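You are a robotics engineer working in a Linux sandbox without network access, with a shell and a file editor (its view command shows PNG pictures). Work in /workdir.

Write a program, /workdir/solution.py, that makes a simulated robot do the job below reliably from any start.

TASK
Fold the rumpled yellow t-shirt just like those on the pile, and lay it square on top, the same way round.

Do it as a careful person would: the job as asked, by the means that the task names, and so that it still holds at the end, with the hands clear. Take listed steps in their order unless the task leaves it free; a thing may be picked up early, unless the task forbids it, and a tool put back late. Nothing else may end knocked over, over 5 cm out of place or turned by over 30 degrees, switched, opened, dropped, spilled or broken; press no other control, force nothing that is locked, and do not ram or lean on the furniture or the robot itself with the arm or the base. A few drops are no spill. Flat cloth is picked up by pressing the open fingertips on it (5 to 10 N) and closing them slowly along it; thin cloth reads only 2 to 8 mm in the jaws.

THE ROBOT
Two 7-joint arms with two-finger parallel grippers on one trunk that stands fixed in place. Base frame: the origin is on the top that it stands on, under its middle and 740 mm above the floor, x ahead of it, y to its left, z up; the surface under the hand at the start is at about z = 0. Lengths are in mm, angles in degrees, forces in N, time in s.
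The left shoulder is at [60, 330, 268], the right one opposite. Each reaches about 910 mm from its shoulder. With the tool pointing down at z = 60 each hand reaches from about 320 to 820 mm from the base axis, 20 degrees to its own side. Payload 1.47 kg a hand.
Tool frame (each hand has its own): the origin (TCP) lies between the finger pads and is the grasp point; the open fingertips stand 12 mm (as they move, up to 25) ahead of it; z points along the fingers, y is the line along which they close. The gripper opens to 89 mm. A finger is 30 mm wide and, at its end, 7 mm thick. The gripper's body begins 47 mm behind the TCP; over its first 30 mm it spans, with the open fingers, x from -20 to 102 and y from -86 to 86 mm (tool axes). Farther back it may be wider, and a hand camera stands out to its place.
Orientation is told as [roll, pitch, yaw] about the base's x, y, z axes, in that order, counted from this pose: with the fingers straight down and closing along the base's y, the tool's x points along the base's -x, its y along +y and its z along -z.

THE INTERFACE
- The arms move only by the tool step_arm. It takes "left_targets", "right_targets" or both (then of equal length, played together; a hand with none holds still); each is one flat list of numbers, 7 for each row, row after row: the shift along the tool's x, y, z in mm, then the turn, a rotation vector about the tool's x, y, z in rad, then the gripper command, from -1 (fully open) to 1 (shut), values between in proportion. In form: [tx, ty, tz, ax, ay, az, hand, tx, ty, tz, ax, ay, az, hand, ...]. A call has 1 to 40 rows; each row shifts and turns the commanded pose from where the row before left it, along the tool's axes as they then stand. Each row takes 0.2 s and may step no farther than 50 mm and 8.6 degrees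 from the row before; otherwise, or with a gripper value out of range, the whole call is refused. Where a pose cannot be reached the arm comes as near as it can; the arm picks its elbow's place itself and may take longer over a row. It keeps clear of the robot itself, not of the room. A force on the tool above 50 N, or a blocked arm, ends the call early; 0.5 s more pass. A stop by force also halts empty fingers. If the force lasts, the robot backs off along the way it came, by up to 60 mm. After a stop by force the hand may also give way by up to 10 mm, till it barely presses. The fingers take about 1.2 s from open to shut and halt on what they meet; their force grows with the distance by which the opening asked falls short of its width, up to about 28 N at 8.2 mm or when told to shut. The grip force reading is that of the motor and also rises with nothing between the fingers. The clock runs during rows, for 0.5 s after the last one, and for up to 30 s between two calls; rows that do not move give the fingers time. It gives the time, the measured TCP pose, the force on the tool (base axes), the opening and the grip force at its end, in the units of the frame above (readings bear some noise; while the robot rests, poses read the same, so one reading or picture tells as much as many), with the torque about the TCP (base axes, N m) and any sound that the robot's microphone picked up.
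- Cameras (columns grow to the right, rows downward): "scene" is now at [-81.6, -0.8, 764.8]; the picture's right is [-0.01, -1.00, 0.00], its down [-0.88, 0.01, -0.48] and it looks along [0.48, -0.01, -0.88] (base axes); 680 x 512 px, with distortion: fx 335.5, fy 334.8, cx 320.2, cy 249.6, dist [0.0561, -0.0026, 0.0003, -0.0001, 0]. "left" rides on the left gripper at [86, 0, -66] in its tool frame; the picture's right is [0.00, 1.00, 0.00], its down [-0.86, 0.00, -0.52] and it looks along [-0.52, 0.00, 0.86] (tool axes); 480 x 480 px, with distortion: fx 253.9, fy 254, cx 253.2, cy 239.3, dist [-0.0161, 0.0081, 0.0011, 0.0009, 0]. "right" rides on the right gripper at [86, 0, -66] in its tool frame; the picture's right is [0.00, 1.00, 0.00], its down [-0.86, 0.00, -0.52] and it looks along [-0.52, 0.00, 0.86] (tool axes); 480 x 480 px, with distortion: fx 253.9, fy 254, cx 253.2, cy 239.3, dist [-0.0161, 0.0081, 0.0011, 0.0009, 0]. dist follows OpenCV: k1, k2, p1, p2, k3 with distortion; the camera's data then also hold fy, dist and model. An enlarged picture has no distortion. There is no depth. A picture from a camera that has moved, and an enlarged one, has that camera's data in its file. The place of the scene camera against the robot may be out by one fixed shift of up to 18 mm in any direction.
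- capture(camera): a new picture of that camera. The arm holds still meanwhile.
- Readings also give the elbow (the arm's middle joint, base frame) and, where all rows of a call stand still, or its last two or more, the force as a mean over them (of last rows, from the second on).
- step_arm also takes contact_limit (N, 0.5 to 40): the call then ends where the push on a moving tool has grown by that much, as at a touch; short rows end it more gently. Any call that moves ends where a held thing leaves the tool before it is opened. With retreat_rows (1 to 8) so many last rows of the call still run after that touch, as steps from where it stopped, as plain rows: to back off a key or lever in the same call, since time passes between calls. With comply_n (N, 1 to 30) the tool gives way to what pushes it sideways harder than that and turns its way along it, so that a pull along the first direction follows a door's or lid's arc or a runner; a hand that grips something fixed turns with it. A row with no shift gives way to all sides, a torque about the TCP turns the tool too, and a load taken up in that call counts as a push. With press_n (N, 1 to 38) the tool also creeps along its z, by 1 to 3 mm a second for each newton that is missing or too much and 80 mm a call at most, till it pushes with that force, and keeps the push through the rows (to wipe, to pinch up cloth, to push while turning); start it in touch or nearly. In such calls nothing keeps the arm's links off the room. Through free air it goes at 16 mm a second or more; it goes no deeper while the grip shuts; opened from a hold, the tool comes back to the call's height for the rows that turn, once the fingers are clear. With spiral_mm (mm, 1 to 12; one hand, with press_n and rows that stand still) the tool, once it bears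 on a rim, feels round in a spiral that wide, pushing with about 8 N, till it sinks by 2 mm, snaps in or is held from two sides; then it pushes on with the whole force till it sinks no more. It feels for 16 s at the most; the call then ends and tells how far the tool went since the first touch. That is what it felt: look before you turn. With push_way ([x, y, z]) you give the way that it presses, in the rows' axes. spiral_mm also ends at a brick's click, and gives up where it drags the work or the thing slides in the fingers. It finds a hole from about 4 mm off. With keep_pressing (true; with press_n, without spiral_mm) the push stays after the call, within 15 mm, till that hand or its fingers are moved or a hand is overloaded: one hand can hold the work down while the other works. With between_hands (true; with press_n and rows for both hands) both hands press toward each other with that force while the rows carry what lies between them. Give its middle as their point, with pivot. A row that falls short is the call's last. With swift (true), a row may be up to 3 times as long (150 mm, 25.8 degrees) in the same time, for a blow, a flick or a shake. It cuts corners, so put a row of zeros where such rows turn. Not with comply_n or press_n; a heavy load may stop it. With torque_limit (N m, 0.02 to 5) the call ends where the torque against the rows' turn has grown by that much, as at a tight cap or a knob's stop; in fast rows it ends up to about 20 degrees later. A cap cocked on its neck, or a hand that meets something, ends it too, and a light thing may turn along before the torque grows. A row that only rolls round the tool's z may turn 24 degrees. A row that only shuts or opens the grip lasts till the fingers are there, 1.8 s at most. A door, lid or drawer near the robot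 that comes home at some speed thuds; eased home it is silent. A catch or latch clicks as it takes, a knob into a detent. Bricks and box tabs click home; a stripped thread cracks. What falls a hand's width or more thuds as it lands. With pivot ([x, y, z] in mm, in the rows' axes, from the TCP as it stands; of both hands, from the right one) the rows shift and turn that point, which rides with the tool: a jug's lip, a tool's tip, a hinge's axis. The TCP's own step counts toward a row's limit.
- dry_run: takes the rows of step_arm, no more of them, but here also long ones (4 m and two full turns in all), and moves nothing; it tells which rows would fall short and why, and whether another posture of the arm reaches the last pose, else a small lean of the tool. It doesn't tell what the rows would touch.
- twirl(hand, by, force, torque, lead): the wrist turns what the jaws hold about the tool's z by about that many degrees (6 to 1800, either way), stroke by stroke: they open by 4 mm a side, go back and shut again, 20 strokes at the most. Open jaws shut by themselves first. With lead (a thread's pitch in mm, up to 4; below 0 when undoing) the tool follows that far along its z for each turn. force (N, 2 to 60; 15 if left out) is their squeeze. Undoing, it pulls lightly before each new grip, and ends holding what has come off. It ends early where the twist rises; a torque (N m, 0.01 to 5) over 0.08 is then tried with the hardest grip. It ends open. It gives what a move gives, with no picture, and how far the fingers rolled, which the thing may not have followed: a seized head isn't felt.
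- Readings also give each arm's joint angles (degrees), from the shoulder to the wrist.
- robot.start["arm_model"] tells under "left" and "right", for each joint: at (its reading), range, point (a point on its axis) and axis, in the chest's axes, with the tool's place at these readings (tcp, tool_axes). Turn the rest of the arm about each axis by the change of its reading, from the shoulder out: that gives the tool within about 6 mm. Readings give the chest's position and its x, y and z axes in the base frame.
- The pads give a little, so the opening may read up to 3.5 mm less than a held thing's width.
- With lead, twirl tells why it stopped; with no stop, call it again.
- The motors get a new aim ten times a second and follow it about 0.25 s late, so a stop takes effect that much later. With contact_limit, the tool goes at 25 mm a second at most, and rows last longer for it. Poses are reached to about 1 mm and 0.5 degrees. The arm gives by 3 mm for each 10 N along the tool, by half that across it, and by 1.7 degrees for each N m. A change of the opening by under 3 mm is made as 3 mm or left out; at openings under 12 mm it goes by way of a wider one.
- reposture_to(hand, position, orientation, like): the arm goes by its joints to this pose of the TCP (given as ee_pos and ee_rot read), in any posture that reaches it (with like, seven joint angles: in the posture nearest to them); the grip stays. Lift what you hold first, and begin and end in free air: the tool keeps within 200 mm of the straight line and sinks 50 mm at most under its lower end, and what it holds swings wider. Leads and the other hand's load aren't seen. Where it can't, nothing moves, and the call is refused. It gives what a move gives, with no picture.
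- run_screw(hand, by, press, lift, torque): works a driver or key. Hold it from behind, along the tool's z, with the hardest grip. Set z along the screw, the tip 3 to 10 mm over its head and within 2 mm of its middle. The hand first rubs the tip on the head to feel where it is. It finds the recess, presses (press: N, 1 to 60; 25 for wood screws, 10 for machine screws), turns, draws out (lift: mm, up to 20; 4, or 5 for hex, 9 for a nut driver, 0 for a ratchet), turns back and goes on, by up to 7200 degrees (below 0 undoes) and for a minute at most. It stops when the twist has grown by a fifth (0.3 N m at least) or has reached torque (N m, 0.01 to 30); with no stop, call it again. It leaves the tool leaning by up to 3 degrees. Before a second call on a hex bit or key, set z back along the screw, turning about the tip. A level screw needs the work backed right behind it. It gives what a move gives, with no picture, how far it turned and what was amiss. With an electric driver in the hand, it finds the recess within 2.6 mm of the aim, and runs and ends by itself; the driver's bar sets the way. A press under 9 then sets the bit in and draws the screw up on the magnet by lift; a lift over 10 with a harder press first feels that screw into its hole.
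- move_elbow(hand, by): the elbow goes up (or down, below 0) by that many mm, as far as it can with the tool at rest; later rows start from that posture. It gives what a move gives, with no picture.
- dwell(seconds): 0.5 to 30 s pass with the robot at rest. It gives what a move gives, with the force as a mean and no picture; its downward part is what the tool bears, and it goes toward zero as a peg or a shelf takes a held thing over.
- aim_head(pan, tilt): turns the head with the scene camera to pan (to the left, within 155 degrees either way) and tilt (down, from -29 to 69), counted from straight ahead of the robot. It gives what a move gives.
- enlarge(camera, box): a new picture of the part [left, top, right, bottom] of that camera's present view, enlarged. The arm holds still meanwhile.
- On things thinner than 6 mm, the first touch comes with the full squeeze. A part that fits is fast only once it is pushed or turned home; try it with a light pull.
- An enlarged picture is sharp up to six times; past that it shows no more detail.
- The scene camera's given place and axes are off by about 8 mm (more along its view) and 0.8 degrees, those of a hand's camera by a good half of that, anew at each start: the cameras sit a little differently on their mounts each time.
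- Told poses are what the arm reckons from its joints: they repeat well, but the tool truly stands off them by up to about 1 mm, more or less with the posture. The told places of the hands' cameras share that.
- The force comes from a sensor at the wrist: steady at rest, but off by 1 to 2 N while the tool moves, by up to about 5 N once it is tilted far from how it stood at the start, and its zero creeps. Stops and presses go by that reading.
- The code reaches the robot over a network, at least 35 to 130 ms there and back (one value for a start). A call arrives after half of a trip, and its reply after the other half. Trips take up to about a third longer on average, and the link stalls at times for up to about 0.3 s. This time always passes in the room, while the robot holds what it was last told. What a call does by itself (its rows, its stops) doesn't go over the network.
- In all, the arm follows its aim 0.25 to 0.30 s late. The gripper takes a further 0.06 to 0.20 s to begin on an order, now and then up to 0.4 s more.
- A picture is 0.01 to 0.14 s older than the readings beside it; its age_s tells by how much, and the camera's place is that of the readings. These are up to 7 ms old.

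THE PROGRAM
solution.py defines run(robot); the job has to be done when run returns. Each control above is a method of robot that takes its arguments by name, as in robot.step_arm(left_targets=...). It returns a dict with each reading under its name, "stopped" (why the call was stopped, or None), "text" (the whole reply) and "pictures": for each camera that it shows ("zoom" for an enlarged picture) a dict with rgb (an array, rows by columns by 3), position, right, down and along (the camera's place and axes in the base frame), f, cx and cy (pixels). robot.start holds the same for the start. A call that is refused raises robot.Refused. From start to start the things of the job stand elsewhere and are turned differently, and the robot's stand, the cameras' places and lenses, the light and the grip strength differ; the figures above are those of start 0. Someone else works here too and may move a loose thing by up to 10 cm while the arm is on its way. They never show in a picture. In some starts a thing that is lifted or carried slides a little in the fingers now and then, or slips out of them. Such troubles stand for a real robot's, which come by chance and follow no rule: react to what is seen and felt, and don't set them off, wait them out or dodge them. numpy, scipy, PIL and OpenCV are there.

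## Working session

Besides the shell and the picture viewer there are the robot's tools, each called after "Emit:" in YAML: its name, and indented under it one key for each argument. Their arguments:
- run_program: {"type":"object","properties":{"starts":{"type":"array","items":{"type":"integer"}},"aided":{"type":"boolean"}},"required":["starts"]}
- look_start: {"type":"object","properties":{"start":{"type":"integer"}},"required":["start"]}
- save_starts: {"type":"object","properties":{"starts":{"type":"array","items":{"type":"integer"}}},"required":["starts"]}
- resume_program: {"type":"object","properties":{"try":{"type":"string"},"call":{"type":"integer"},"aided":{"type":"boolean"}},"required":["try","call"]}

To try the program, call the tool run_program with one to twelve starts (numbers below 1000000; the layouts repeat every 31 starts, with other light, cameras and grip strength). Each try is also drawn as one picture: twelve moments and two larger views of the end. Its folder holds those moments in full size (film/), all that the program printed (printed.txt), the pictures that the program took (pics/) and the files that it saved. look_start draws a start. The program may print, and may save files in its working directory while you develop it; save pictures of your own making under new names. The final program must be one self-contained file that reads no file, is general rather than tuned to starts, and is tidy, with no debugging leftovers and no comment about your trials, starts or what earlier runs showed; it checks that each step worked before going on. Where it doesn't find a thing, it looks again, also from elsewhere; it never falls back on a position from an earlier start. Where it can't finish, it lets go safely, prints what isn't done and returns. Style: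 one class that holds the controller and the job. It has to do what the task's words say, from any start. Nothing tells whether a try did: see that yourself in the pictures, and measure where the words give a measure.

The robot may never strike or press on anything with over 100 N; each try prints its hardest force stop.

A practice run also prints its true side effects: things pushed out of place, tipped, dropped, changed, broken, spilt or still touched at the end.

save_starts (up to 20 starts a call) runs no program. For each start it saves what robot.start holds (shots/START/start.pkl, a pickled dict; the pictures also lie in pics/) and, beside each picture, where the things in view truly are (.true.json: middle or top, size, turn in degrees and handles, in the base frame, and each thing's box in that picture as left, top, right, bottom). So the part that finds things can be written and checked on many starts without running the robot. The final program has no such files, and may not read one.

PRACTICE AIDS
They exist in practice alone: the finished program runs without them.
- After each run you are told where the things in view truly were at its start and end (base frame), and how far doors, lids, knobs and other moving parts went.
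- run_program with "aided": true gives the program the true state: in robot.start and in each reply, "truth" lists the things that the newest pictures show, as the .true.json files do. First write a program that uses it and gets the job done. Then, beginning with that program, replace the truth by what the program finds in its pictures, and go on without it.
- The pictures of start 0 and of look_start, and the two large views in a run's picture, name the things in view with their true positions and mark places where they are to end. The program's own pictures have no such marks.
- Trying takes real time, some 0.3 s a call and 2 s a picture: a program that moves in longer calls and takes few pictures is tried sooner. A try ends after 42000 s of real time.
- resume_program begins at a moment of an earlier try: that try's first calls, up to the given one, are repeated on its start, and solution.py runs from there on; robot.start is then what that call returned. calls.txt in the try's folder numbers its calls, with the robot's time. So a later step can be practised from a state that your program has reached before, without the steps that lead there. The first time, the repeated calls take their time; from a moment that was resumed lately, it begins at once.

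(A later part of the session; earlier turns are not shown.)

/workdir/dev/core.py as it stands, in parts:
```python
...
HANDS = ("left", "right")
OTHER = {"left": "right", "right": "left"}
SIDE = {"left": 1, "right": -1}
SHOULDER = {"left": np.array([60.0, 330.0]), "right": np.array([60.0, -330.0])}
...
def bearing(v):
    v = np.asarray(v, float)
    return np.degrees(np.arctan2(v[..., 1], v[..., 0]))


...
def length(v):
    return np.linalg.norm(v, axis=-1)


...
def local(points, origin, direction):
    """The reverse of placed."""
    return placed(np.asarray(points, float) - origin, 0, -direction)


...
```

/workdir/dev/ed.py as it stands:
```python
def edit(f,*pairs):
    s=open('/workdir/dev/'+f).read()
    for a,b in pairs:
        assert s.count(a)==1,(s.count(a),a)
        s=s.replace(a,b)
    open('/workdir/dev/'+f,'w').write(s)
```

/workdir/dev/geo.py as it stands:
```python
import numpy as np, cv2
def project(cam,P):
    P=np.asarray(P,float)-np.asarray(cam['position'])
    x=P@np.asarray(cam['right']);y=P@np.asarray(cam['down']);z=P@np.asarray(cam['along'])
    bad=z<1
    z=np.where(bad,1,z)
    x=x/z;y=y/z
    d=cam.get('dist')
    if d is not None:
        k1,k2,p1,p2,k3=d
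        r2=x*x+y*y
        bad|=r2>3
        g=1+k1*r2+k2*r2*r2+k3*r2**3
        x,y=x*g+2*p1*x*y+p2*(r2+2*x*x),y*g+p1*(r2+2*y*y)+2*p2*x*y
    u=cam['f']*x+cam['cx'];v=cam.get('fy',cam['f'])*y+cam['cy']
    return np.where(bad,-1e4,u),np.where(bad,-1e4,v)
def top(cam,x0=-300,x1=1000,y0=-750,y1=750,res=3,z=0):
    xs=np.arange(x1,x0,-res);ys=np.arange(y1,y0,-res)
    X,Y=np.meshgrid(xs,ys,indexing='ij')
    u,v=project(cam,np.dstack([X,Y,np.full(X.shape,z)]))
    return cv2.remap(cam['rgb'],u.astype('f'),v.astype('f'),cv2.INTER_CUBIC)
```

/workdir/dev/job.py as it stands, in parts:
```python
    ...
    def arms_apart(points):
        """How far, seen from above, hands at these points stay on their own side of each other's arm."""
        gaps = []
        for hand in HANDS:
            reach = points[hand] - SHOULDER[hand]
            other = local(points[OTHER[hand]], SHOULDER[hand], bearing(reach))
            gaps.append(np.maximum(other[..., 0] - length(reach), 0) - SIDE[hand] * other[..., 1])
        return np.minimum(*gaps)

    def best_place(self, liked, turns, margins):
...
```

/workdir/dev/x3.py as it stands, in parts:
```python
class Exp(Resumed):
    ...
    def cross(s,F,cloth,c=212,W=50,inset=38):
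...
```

```bash
cd /workdir/dev; cat mock.py kin.py
```

```text
"""crude offline stand-in for the robot: for catching logic / reach bugs only"""
import numpy as np,cv2,pickle,json,sys,os
from scipy.spatial.transform import Rotation as Rot
from scipy.spatial import Delaunay
import kin
from geo import project
HALF=np.array([[0,0],[0,150],[270,146],[255,205],[355,232],[402,150],[430,62],[412,0]],float)
if os.path.exists('/workdir/dev/half.npy'): HALF=np.load('/workdir/dev/half.npy')
POLY=np.vstack([HALF[1:],HALF[-2:0:-1]*[1,-1]])
def mesh(h=26):
    B=[]
    for a,b in zip(POLY,np.roll(POLY,-1,0)):
        n=max(1,int(round(np.linalg.norm(b-a)/h))); B+=[a+(b-a)*k/n for k in range(n)]
    c=POLY.astype('f')
    I=[(x,y+(h/2 if i%2 else 0)) for i,x in enumerate(np.arange(0,460,h*.87)) for y in np.arange(-260,261,h)]
    V=np.array(B+[p for p in I if cv2.pointPolygonTest(c,tuple(map(float,p)),True)>h*.55])
    T=Delaunay(V).simplices
    T=np.array([t for t in T if cv2.pointPolygonTest(c,tuple(map(float,V[t].mean(0))),True)>1])
    E={}
    for t in T:
        for k in range(3): E.setdefault(tuple(sorted((t[k],t[k-1]))),[]).append(t[k-2])
    return V,T,np.array(list(E)),np.array([v for v in E.values() if len(v)==2])
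def layouts():
    return pickle.load(open('/workdir/dev/layouts.pkl','rb'))
class Refused(Exception): pass
class Mock:
    Refused=Refused
    def __init__(s,start,out=None,flat=None):
        s.out=out; s.n=0; s.clock=0; s.rng=np.random.default_rng(start); s.issues=[]
        st=pickle.load(open(f'/workdir/shots/{start%31}/start.pkl','rb')); L=layouts()[start%31]
        s.tablepoly,s.pile,heap=L['table'],L['pile'].copy(),L['heap']
        s.cam={k:v for k,v in st['pictures']['scene'].items() if k!='rgb'}
        s.err=np.r_[s.rng.normal(0,7,3),s.rng.normal(0,.008,3)]
        s.q={h:np.array(st[h+'_joint angles']) for h in('left','right')}
        s.cmd={h:kin.fk(h,s.q[h])[:2] for h in s.q}; s.cur=dict(s.cmd); s.w={h:88.8 for h in s.q}; s.held={h:None for h in s.q}; s.F={h:np.zeros(3) for h in s.q}
        s.V,s.T,s.E,s.B=mesh(); V=s.V
        s.rest=np.linalg.norm(V[s.E[:,0]]-V[s.E[:,1]],axis=1); s.brest=np.linalg.norm(V[s.B[:,0]]-V[s.B[:,1]],axis=1)
        s.A=np.zeros((len(V),len(s.E)),'f'); s.A[s.E[:,0],np.arange(len(s.E))]=1; s.A[s.E[:,1],np.arange(len(s.E))]=-1
        from scipy.sparse import csr_matrix
        s.A=csr_matrix(s.A)
        s.key=[np.argmin(np.linalg.norm(V-p,axis=1)) for p in(HALF[1],HALF[1]*[1,-1],HALF[4],HALF[4]*[1,-1],HALF[-1])]
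        s.land=np.zeros(len(V))
        from scipy.sparse.csgraph import shortest_path
        s.G=np.linalg.norm(V[:,None]-V,axis=-1)
        if flat is None:
            U=V-[215,0]; tri=lambda x,a:np.abs((x-a)%(4*a)-2*a)-a
            X=np.c_[tri(U[:,0]+.3*U[:,1],85),tri(U[:,1]-.2*U[:,0]+20,80)]; X[:,0]+=np.maximum(0,40-s.G[s.key[4]]*.6)*np.sign(X[s.key[4],0])
            a=np.arctan2(*(heap[1]-heap[0])[::-1])-np.arctan2(*X[s.key[4]][::-1])
            X=X@np.array([[np.cos(a),np.sin(a)],[-np.sin(a),np.cos(a)]])+heap[0]; s.awake=0
        else:
            a=np.radians(flat[2]); X=((V-[215,0])*[1,-1])@np.array([[np.cos(a),np.sin(a)],[-np.sin(a),np.cos(a)]])+flat[:2]; s.awake=0
        s.X=np.c_[X,np.full(len(V),2.)]; s.vel=s.X*0
        s.start=s.reading(); s.start['pictures']={'scene':s.render(s.cam)}; s.start['arm_model']=st['arm_model']
    def floor(s,X):
        a=np.radians(s.pile[2]); d=(X[:,:2]-s.pile[:2])@np.array([[np.cos(a),-np.sin(a)],[np.sin(a),np.cos(a)]])
        return np.where((abs(d[:,0])<112)&(abs(d[:,1])<92)&(X[:,2]>40),64,2.)
    def sim(s,old,dur):
        s.clock+=dur
        if any(v is not None for v in s.held.values()): s.awake=1.
        if s.awake<=0: return
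        s.awake-=dur; n=int(round(dur/.01)); dt=.01
        for k in range(n):
            t=(k+1)/n; s.vel[:,2]-=9810*dt*.6; s.vel*=.96; P=s.X+s.vel*dt; pins=[]
            fl=s.floor(s.X)
            for h,v in s.held.items():
                if v is not None:
                    p=old[h][0]*(1-t)+s.cur[h][0]*t; R=old[h][1]*(1-t)+s.cur[h][1]*t
                    pins.append((v[0],p+v[1]@R.T))
            touch=P[:,2]<=fl; P[touch,:2]=s.X[touch,:2]; base=P.copy()
            for it in range(14):
                d=P[s.E[:,0]]-P[s.E[:,1]]; l=np.sqrt((d*d).sum(1))+1e-6
                c=(l-s.rest)/l; c=np.where(c<0,c*.3,c)
                P-=.33*(s.A@(d*c[:,None]))
                for i,x in pins:
                    if it%4==1:
                        d=P-x[0]; l=np.linalg.norm(d,axis=1)+1e-6; P=x[0]+d*np.minimum(1,(s.G[i[0]]*1.01+8)/l)[:,None]
                    P[i]=x
                P[:,2]=np.maximum(P[:,2],fl)
            on=P[:,2]<=fl+.01
            for i,x in pins: on[i]=False
            m=P[on,:2]-s.X[on,:2]; l=np.linalg.norm(m,axis=1,keepdims=True)+1e-9; P[on,:2]=s.X[on,:2]+m*np.maximum(0,1-.5/l)
            s.land[P[:,2]>fl+15]=s.clock+t*dur
            s.vel=(P-s.X)/dt; s.vel[on]*=.3; s.X=P
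    def truth(s):
        K=np.round(s.X[s.key]).tolist()
        return [{'name':'daisy t-shirt','centre':np.round(s.X.mean(0)).tolist(),'own_corners':K[:4],'neck':K[4],'lies_open':0},{'name':'folded daisy t-shirt','centre':[*s.pile[:2],52],'yaw':s.pile[2]-90}]
    def reading(s,stopped=None):
        r={'stopped':stopped,'text':'','pictures':{},'clock':round(s.clock,1),'truth':s.truth()}
        for h in s.q:
            p,R=s.cur[h]
            r.update({h+'_ee_pos':np.round(p,1).tolist(),h+'_ee_rot':Rot.from_matrix(R@kin.R0).as_euler('xyz',degrees=True).tolist(),h+'_wrist_force':s.F[h].tolist(),h+'_gripper_width':round(s.w[h],1),h+'_finger_force':0,h+'_joint angles':s.q[h].tolist(),h+'_elbow':kin.fk(h,s.q[h])[3][3].tolist()})
        return r
    def issue(s,*a): s.issues.append(a); print('MOCK!',round(s.clock,1),*a)
    def step_arm(s,left_targets=None,right_targets=None,swift=False,contact_limit=None,press_n=None,**kw):
        A={h:np.array(v,float).reshape(-1,7) for h,v in(('left',left_targets),('right',right_targets)) if v is not None}
        k=3 if swift else 1
        assert len({len(a) for a in A.values()})==1
        for h,a in A.items():
            if not 1<=len(a)<=40 or np.linalg.norm(a[:,:3],axis=1).max()>50*k or np.degrees(np.linalg.norm(a[:,3:6],axis=1).max())>8.6*k or abs(a[:,6]).max()>1 or not np.isfinite(a).all(): raise Refused('rows '+str(a))
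        stop=None; short=set()
        for i in range(len(a)):
            old=dict(s.cur)
            for h,a in A.items():
                p,R=s.cmd[h]; p,R=p+R@a[i,:3],R@Rot.from_rotvec(a[i,3:6]).as_matrix()
                s.F[h]=np.zeros(3)
                if press_n: p=np.r_[p[:2],s.floor(np.array([[*p[:2],100.]]))[0]+24]; s.F[h]=np.array([0,0,press_n*1.])
                s.cmd[h]=p,R
                q=s.q[h].copy(); q[2]*=.85; q,e,an=kin.ik(h,p,R,q,25); s.q[h]=q
                if e>3 or an>2:
                    if h not in short: s.issue('short',h,np.round(p),round(e),round(an),np.round(q))
                    short.add(h); s.cur[h]=kin.fk(h,q)[:2]
                else: s.cur[h]=p,R
                p,R=s.cur[h]; w=(1-a[i,6])*44.4; d=(s.X-p)@R
                if p[2]<20: s.issue('low',h,p)
                if contact_limit and p[2]-24<s.floor(np.array([[*p[:2],100.]]))[0]+1: stop='touch'
                if w<5 and s.w[h]>=5 and s.held[h] is None:
                    j=np.flatnonzero((abs(d[:,0])<20)&(abs(d[:,1])<24)&(d[:,2]<36)&(d[:,2]>-30))
                    if len(j): j=j[np.argsort(np.linalg.norm(d[j,:2],axis=1))]; s.held[h]=j,d[j]*[1,.6,1]
                if w>=8: s.held[h]=None
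                s.w[h]=max(w,4 if s.held[h] is not None else 0)
            if all(v is not None for v in s.held.values()):
                over=np.linalg.norm(s.cur['left'][0]-s.cur['right'][0])-s.G[np.ix_(s.held['left'][0],s.held['right'][0])].min()-15
                if over>0 and contact_limit: stop='taut'
                if over>75: s.issue('overstretched',round(over))
            s.sim(old,.2)
            if s.check: s.check(s)
            if stop: break
        for h in short: s.cmd[h]=s.cur[h]
        s.sim(s.cur,.5); s.clock+=.1
        return s.reading(stop)
    check=None
    def dwell(s,seconds): s.sim(s.cur,seconds); return s.reading()
    def reposture_to(s,hand,position,orientation,like):
        s.cmd[hand]=s.cur[hand]=np.array(position,float),kin.rpy(*orientation); s.q[hand]=kin.ik(hand,*s.cur[hand],like)[0]; s.clock+=3; return s.reading()
    def aim_head(s,pan,tilt):
        R=Rot.from_euler('ZY',[pan,tilt],degrees=True).as_matrix()
        s.cam.update(along=R[:,0],right=-R[:,1],down=-R[:,2],position=np.array([-70,0,775.])); return s.reading()
    def render(s,cam):
        c=dict(cam); R=Rot.from_rotvec(s.err[3:]); c['position']=cam['position']+s.err[:3]
        for k in('right','down','along'): c[k]=R.apply(cam[k])
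        im=np.zeros((512,680,3),'uint8'); im[:]=(80,42,30); items=[]
        def px(P): return np.round(np.clip(np.stack(project(c,P),-1),-5000,5000)*16).astype('int32')
        def poly(P,col,hull=False):
            p=px(P); cv2.fillPoly(im,[cv2.convexHull(p) if hull else p],col,cv2.LINE_AA,4)
        T=np.vstack([np.linspace(a,b,12) for a,b in zip(s.tablepoly,np.roll(s.tablepoly,-1,0))]); poly(np.c_[T,np.zeros(len(T))],(160,128,98))
        a=np.radians(s.pile[2]); M=np.array([[np.cos(a),np.sin(a)],[-np.sin(a),np.cos(a)]])
        O=np.array([[-.5,-.5],[.43,-.5],[.5,-.3],[.5,.3],[.43,.5],[-.5,.5]])*[216,175]@M+s.pile[:2]
        poly(np.vstack([np.c_[O,[z]*6] for z in(8,55)]),(190,145,48),True)
        ring=np.c_[np.cos(t:=np.linspace(0,6.28,20)),np.sin(t)]
        for r,col in((52,(205,200,190)),(17,(175,60,70))): poly(np.c_[(ring*r+[-46,0])@M+s.pile[:2],[55]*20],col)
        X=s.X; N=np.cross(X[s.T[:,1]]-X[s.T[:,0]],X[s.T[:,2]]-X[s.T[:,0]]); C=X[s.T].mean(1); front=((c['position']-C)*N).sum(1)>0
        U=s.V[s.T].mean(1); r=np.linalg.norm(U-[290,0],axis=1); P=px(X)
        for i in range(len(s.T)):
            col=(190,145,48)
            if front[i] and r[i]<52: col=(205,200,190) if r[i]>17 else (175,60,70)
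            items.append((np.linalg.norm(C[i]-c['position']) if C[i,2]>75 else 5000-s.land[s.T[i]].mean(),P[s.T[i]],col))
        for h in s.q:
            p,R=s.cur[h]; Pj=kin.fk(h,s.q[h])[3]; w=s.w[h]/2
            box=lambda lo,hi:p+np.array([[x,y,z] for x in(lo[0],hi[0]) for y in(lo[1],hi[1]) for z in(lo[2],hi[2])])@R.T
            for lo,hi,col in(((-15,w,-47),(15,w+7,24.5),(20,20,20)),((-15,-w-7,-47),(15,-w,24.5),(20,20,20)),((-28,-40,-230),(28,40,-47),(200,200,200)),((72,-15,-85),(100,15,-55),(20,20,20))):
                b=box(lo,hi); items.append((np.linalg.norm(b.mean(0)-c['position']),cv2.convexHull(px(b)),col))
            for a,b in((p-247*R[:,2],Pj[4]),(Pj[4],Pj[3]),(Pj[3],Pj[0]),(Pj[0],Pj[0]*[1,1,0])):
                for x in np.linspace(a,b,9):
                    if (x-c['position'])@c['along']>120: items.append((np.linalg.norm(x-c['position']),px(x+52*(ring[:,:1]*c['right']+ring[:,1:]*c['down'])),(200,200,200)))
        for d,p,col in sorted(items,key=lambda t:-t[0]): cv2.fillPoly(im,[p],col,cv2.LINE_8,4)
        s.n+=1
        if s.out: cv2.imwrite(f'{s.out}/{s.n:03d}.png',im[...,::-1])
        return dict(cam,rgb=im)
    def capture(s,camera):
        r=s.reading(); r['pictures']={camera:s.render(s.cam)}; return r
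    def enlarge(s,camera,box):
        assert box[0]>=0 and box[1]>=0 and box[2]<=680 and box[3]<=512 and box[2]>box[0] and box[3]>box[1],box
        k=min(680/(box[2]-box[0]),512/(box[3]-box[1])); c={a:b for a,b in s.cam.items() if a not in('dist','fy')}
        c.update(f=c['f']*k,cx=340+(c['cx']-(box[0]+box[2])/2)*k,cy=256+(c['cy']-(box[1]+box[3])/2)*k)
        r=s.reading(); r['pictures']={'zoom':s.render(c)}; return r
if __name__=='__main__':
    import shutil,runpy,time
    for st in map(int,sys.argv[1:]):
        out=f'/tmp/mock/start{st}'; shutil.rmtree(out,ignore_errors=True); os.makedirs(out); os.chdir(out)
        m=Mock(st,out); t=time.time(); runpy.run_path('/workdir/solution.py')['run'](m)
        print('== start',st,'clock',round(m.clock),'issues',len(m.issues),'real',round(time.time()-t))
import numpy as np,pickle
from scipy.spatial.transform import Rotation as Rot
R0=np.diag([-1.,1,-1])
def rpy(r,p,y): return Rot.from_euler('xyz',[r,p,y],degrees=True).as_matrix()@R0
M=pickle.load(open('/workdir/shots/0/start.pkl','rb'))['arm_model']
CH=np.array([0,0,268.])
def rod(a,t):
    K=np.array([[0,-a[2],a[1]],[a[2],0,-a[0]],[-a[1],a[0],0]]);return np.eye(3)+np.sin(t)*K+(1-np.cos(t))*K@K
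def fk(h,q):
    m=M[h];R=np.eye(3);t=np.zeros(3);A=[];P=[]
    for a,p,d in zip(np.array(m['axis']),np.array(m['point']),np.radians(np.array(q)-m['at'])):
        a=a/np.linalg.norm(a)
        A.append(R@a);P.append(R@p+t+CH);Q=rod(a,d)
        t=t+R@(p-Q@p);R=R@Q
    return R@m['tcp']+t+CH,R@np.array(m['tool_axes']).T,np.array(A),np.array(P)
def ik(h,p,R,q,it=60):
    q=np.array(q,float);lo,hi=np.array(M[h]['range']).T
    for i in range(it):
        x,Q,A,P=fk(h,q)
        e=np.r_[(p-x)/300,Rot.from_matrix(R@Q.T).as_rotvec()]
        if np.abs(e).max()<1e-3:break
        J=np.vstack([np.cross(A,x-P).T/300,A.T])
        w=np.ones(7)
        for k in range(2):
            dq=np.degrees(w*((J*w).T@np.linalg.solve((J*w)@(J*w).T+1e-3*np.eye(6),e)))
            w=np.where(((q>=hi-1)&(dq>0))|((q<=lo+1)&(dq<0)),0,w)
        dq*=min(1,10/max(np.abs(dq).max(),1e-9))
        q=np.clip(q+dq,lo+1,hi-1)
    x,Q,A,P=fk(h,q)
    return q,np.linalg.norm(x-p),np.degrees(Rot.from_matrix(R@Q.T).magnitude())
if __name__=='__main__':
    q0=M['left']['at']
    print(fk('left',[96.8, -8.0, -38.6, 137.7, -6.9, 49.0, -116.9])[0])
    for pitch,yaw in((0,0),(-30,-30),(-60,-30),(-90,-30)):
      print(pitch,yaw,'max z at rows x, cols y')
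      for x in(250,350,450,550,650):
        row=[]
        for y in(300,150,0,-150,-300):
            best=-1;q=q0
            for z in range(20,1100,40):
                q,e,a=ik('left',np.array([x,y,z]),rpy(0,pitch,yaw),q)
                if e<2 and a<1:best=z
            row.append(best)
        print(x,row)
```

```bash
cd /workdir/dev; cat > /tmp/e.py <<'EOF'
from ed import edit
edit('job.py',('''        """How far, seen from above, hands at these points stay on their own side of each other's arm."""
        gaps = []
        for hand in HANDS:
            reach = points[hand] - SHOULDER[hand]
            other = local(points[OTHER[hand]], SHOULDER[hand], bearing(reach))
            gaps.append(np.maximum(other[..., 0] - length(reach), 0) - SIDE[hand] * other[..., 1])
        return np.minimum(*gaps)
''','''        """How far apart the arms are, seen from above, with the hands at these points; negative if they cross."""
        gaps, crossed = [], True
        for hand in HANDS:
            reach = points[hand] - SHOULDER[hand]
            other = local(points[OTHER[hand]], SHOULDER[hand], bearing(reach))
            gaps.append(np.hypot(np.maximum(other[..., 0] - length(reach), 0), other[..., 1]))
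            crossed = crossed & (SIDE[hand] * other[..., 1] > 0)
        return np.minimum(*gaps) * np.where(crossed, -1, 1)
'''))
EOF
PYTHONPATH=. python3 /tmp/e.py; time python3 t4.py
```

```text
0 1 fold [220, 108, -16] 33@7 swap [412, 0, 90] 45@8 far [316, 180, 10] 44@2 near [616, 84, 180] 42@4 dl [304, 0, 90] 49@3 dr [532, 36, -90] 45@0
1 -1 fold [568, 36, 188] -11@4 swap [364, 0, 90] 56@3 far [196, 108, -20] -6@4 near [508, 156, 220] -12@5 dl [304, 0, 90] 49@3 dr [304, 72, -90] 42@0
2 1 fold [184, 72, 0] 14@4 swap [412, 0, 90] 45@8 far [232, 216, 0] 43@2 near [568, 192, 180] 44@5 dl [304, 0, 90] 49@3 dr [460, 120, -75] 32@0
3 1 fold [184, 0, 0] 43@6 swap [412, 0, 90] 45@8 far [280, 108, 0] 42@2 near [604, 24, 180] 40@1 dl [304, 0, 90] 49@3 dr [520, 12, -90] 46@0
4 1 fold [208, 132, -8] 23@0 swap [412, 0, 90] 45@8 far [316, 240, 0] 38@2 near [592, 144, 180] 41@5 dl [304, 0, 90] 49@3 dr [484, 108, -75] 34@0
5 1 fold [196, 12, 0] 45@7 swap [412, 0, 90] 45@8 far [340, 120, 0] 44@0 near [616, 12, 180] 48@1 dl [304, 0, 90] 49@3 dr [496, 0, -90] 55@1
6 1 fold [220, -84, 24] 17@0 swap [412, 0, 90] 45@8 far [220, 108, -20] 22@2 near [520, 156, 220] 0@5 dl [304, 0, 90] 49@3 dr [304, 36, -90] 46@0
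7 1 fold [208, 96, -8] 39@4 swap [412, 0, 90] 45@8 far [340, 204, 0] 45@2 near [616, 96, 180] 47@4 dl [304, 0, 90] 49@3 dr [508, 72, -90] 42@0
8 -1 fold [604, 0, 180] 54@5 swap [364, 0, 90] 56@3 far [292, 0, 0] 47@1 near [604, 0, 180] 53@5 dl [304, 0, 90] 49@3 dr [304, 0, -90] 49@3
9 1 fold [208, 12, 0] 45@1 swap [412, 0, 90] 45@8 far [280, 72, 0] 45@1 near [616, 36, 180] 50@0 dl [304, 0, 90] 49@3 dr [520, 36, -90] 48@1
10 1 fold [220, -12, -40] 6@5 swap [328, -120, 84] 45@4 far [208, -120, 10] 18@2 near [520, 0, 200] 14@5 dl [304, 0, 90] 49@3 dr [304, 0, -90] 49@3
11 -1 fold [604, 0, 180] 50@1 swap [364, 0, 90] 56@3 far [424, -12, 0] 48@1 near [604, 0, 180] 53@5 dl [376, 0, 90] 48@1 dr [304, 0, -90] 49@3
12 1 fold [196, 36, 0] 47@4 swap [412, 0, 90] 45@8 far [280, 144, 0] 40@2 near [616, 36, 180] 44@4 dl [304, 0, 90] 49@3 dr [532, 0, -90] 52@0
13 1 fold [196, 0, 0] 55@6 swap [412, 0, 90] 45@8 far [340, 48, 0] 46@2 near [604, 0, 180] 53@5 dl [304, 0, 90] 49@3 dr [376, 0, -90] 46@1
14 1 fold [148, 36, 24] -3@4 swap [376, -36, 90] 45@10 far [232, 204, 0] 41@1 near [532, 276, 180] 23@1 dl [304, 0, 90] 49@3 dr [340, 108, -60] 43@0
15 -1 fold [592, 0, 180] 38@4 swap [364, 0, 90] 56@3 far [280, -48, 0] 46@0 near [532, -72, 190] 26@6 dl [328, 0, 90] 46@1 dr [304, 0, -90] 49@3
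16 1 fold [184, 0, 0] 30@0 swap [412, 0, 90] 45@8 far [280, 24, 0] 50@2 near [544, 84, 170] 41@6 dl [304, 0, 90] 49@3 dr [304, 0, -90] 49@3
17 -1 fold [604, 0, 180] 54@5 swap [364, 0, -90] 56@4 far [280, -60, 0] 45@2 near [616, -48, 180] 45@1 dl [304, -36, 90] 46@1 dr [304, 0, -90] 49@3
18 1 fold [172, 24, 24] 14@0 swap [388, -12, 90] 43@10 far [232, 96, -10] 40@0 near [544, 216, 180] 30@2 dl [304, 0, 90] 49@3 dr [448, 60, -90] 47@5
19 1 fold [172, 252, -24] -12@9 swap [388, 0, 90] 38@10 far [208, 264, 10] 34@1 near [532, 264, 180] 27@6 dl [364, 0, 90] 46@0 dr [448, 132, -90] 32@4
20 1 fold [196, 0, 0] 55@6 swap [412, 0, 90] 45@8 far [256, 84, -10] 47@2 near [616, 12, 180] 44@4 dl [304, 0, 90] 49@3 dr [532, 0, -90] 48@1
21 1 fold [184, 36, 8] 24@4 swap [412, 0, 90] 45@8 far [232, 156, -10] 40@2 near [580, 168, 180] 39@1 dl [304, 0, 90] 49@3 dr [460, 120, -75] 34@1
22 1 fold [184, 0, 0] 40@0 swap [412, 0, 90] 45@8 far [232, 108, -10] 43@1 near [556, 36, 170] 37@1 dl [304, 0, 90] 49@3 dr [508, 24, -90] 46@0
23 -1 fold [628, -48, 204] 24@9 swap [364, 0, -90] 51@3 far [232, -216, 0] 42@1 near [652, -168, 180] 39@0 dl [532, -96, 60] 23@2 dr [304, 0, -90] 47@0
24 1 fold [196, 0, 0] 46@0 swap [412, 0, 90] 45@8 far [316, 60, 0] 47@2 near [604, 0, 180] 48@1 dl [304, 0, 90] 49@3 dr [412, 0, -90] 45@1
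25 1 fold [220, 72, 0] 32@6 swap [412, 0, 90] 45@8 far [244, 180, -10] 40@2 near [640, 120, 180] 45@2 dl [304, 0, 90] 49@3 dr [472, 120, -90] 38@2
26 1 fold [148, 0, 0] 10@6 swap [388, -12, 90] 43@10 far [220, 132, -10] 36@1 near [544, 168, 180] 11@5 dl [304, 0, 90] 49@3 dr [304, 0, -90] 49@3
27 1 fold [208, 180, 0] -9@6 swap [460, 108, 102] 29@8 far [208, 324, 0] 37@2 near [592, 252, 180] 36@2 dl [496, 72, 90] 43@0 dr [364, -276, -90] -1@5
28 1 fold [220, 12, 8] 46@1 swap [412, 0, 90] 45@8 far [244, 96, -10] 41@4 near [640, 72, 180] 42@0 dl [304, 0, 90] 49@3 dr [304, 108, -90] 46@1
29 1 fold [208, 264, -16] 0@6 swap [400, 0, 90] 43@8 far [256, 240, -10] 37@2 near [592, 216, 180] 36@2 dl [304, 12, 90] 49@0 dr [412, 120, -30] 23@0
30 1 fold [208, 36, 0] 46@0 swap [412, 0, 90] 45@8 far [256, 96, -10] 45@0 near [616, 72, 180] 46@1 dl [304, 0, 90] 49@3 dr [496, 72, -90] 48@1
0.5179181098937988 0.21726393699645996
real	0m43.750s
user	0m41.123s
sys	0m0.271s
```

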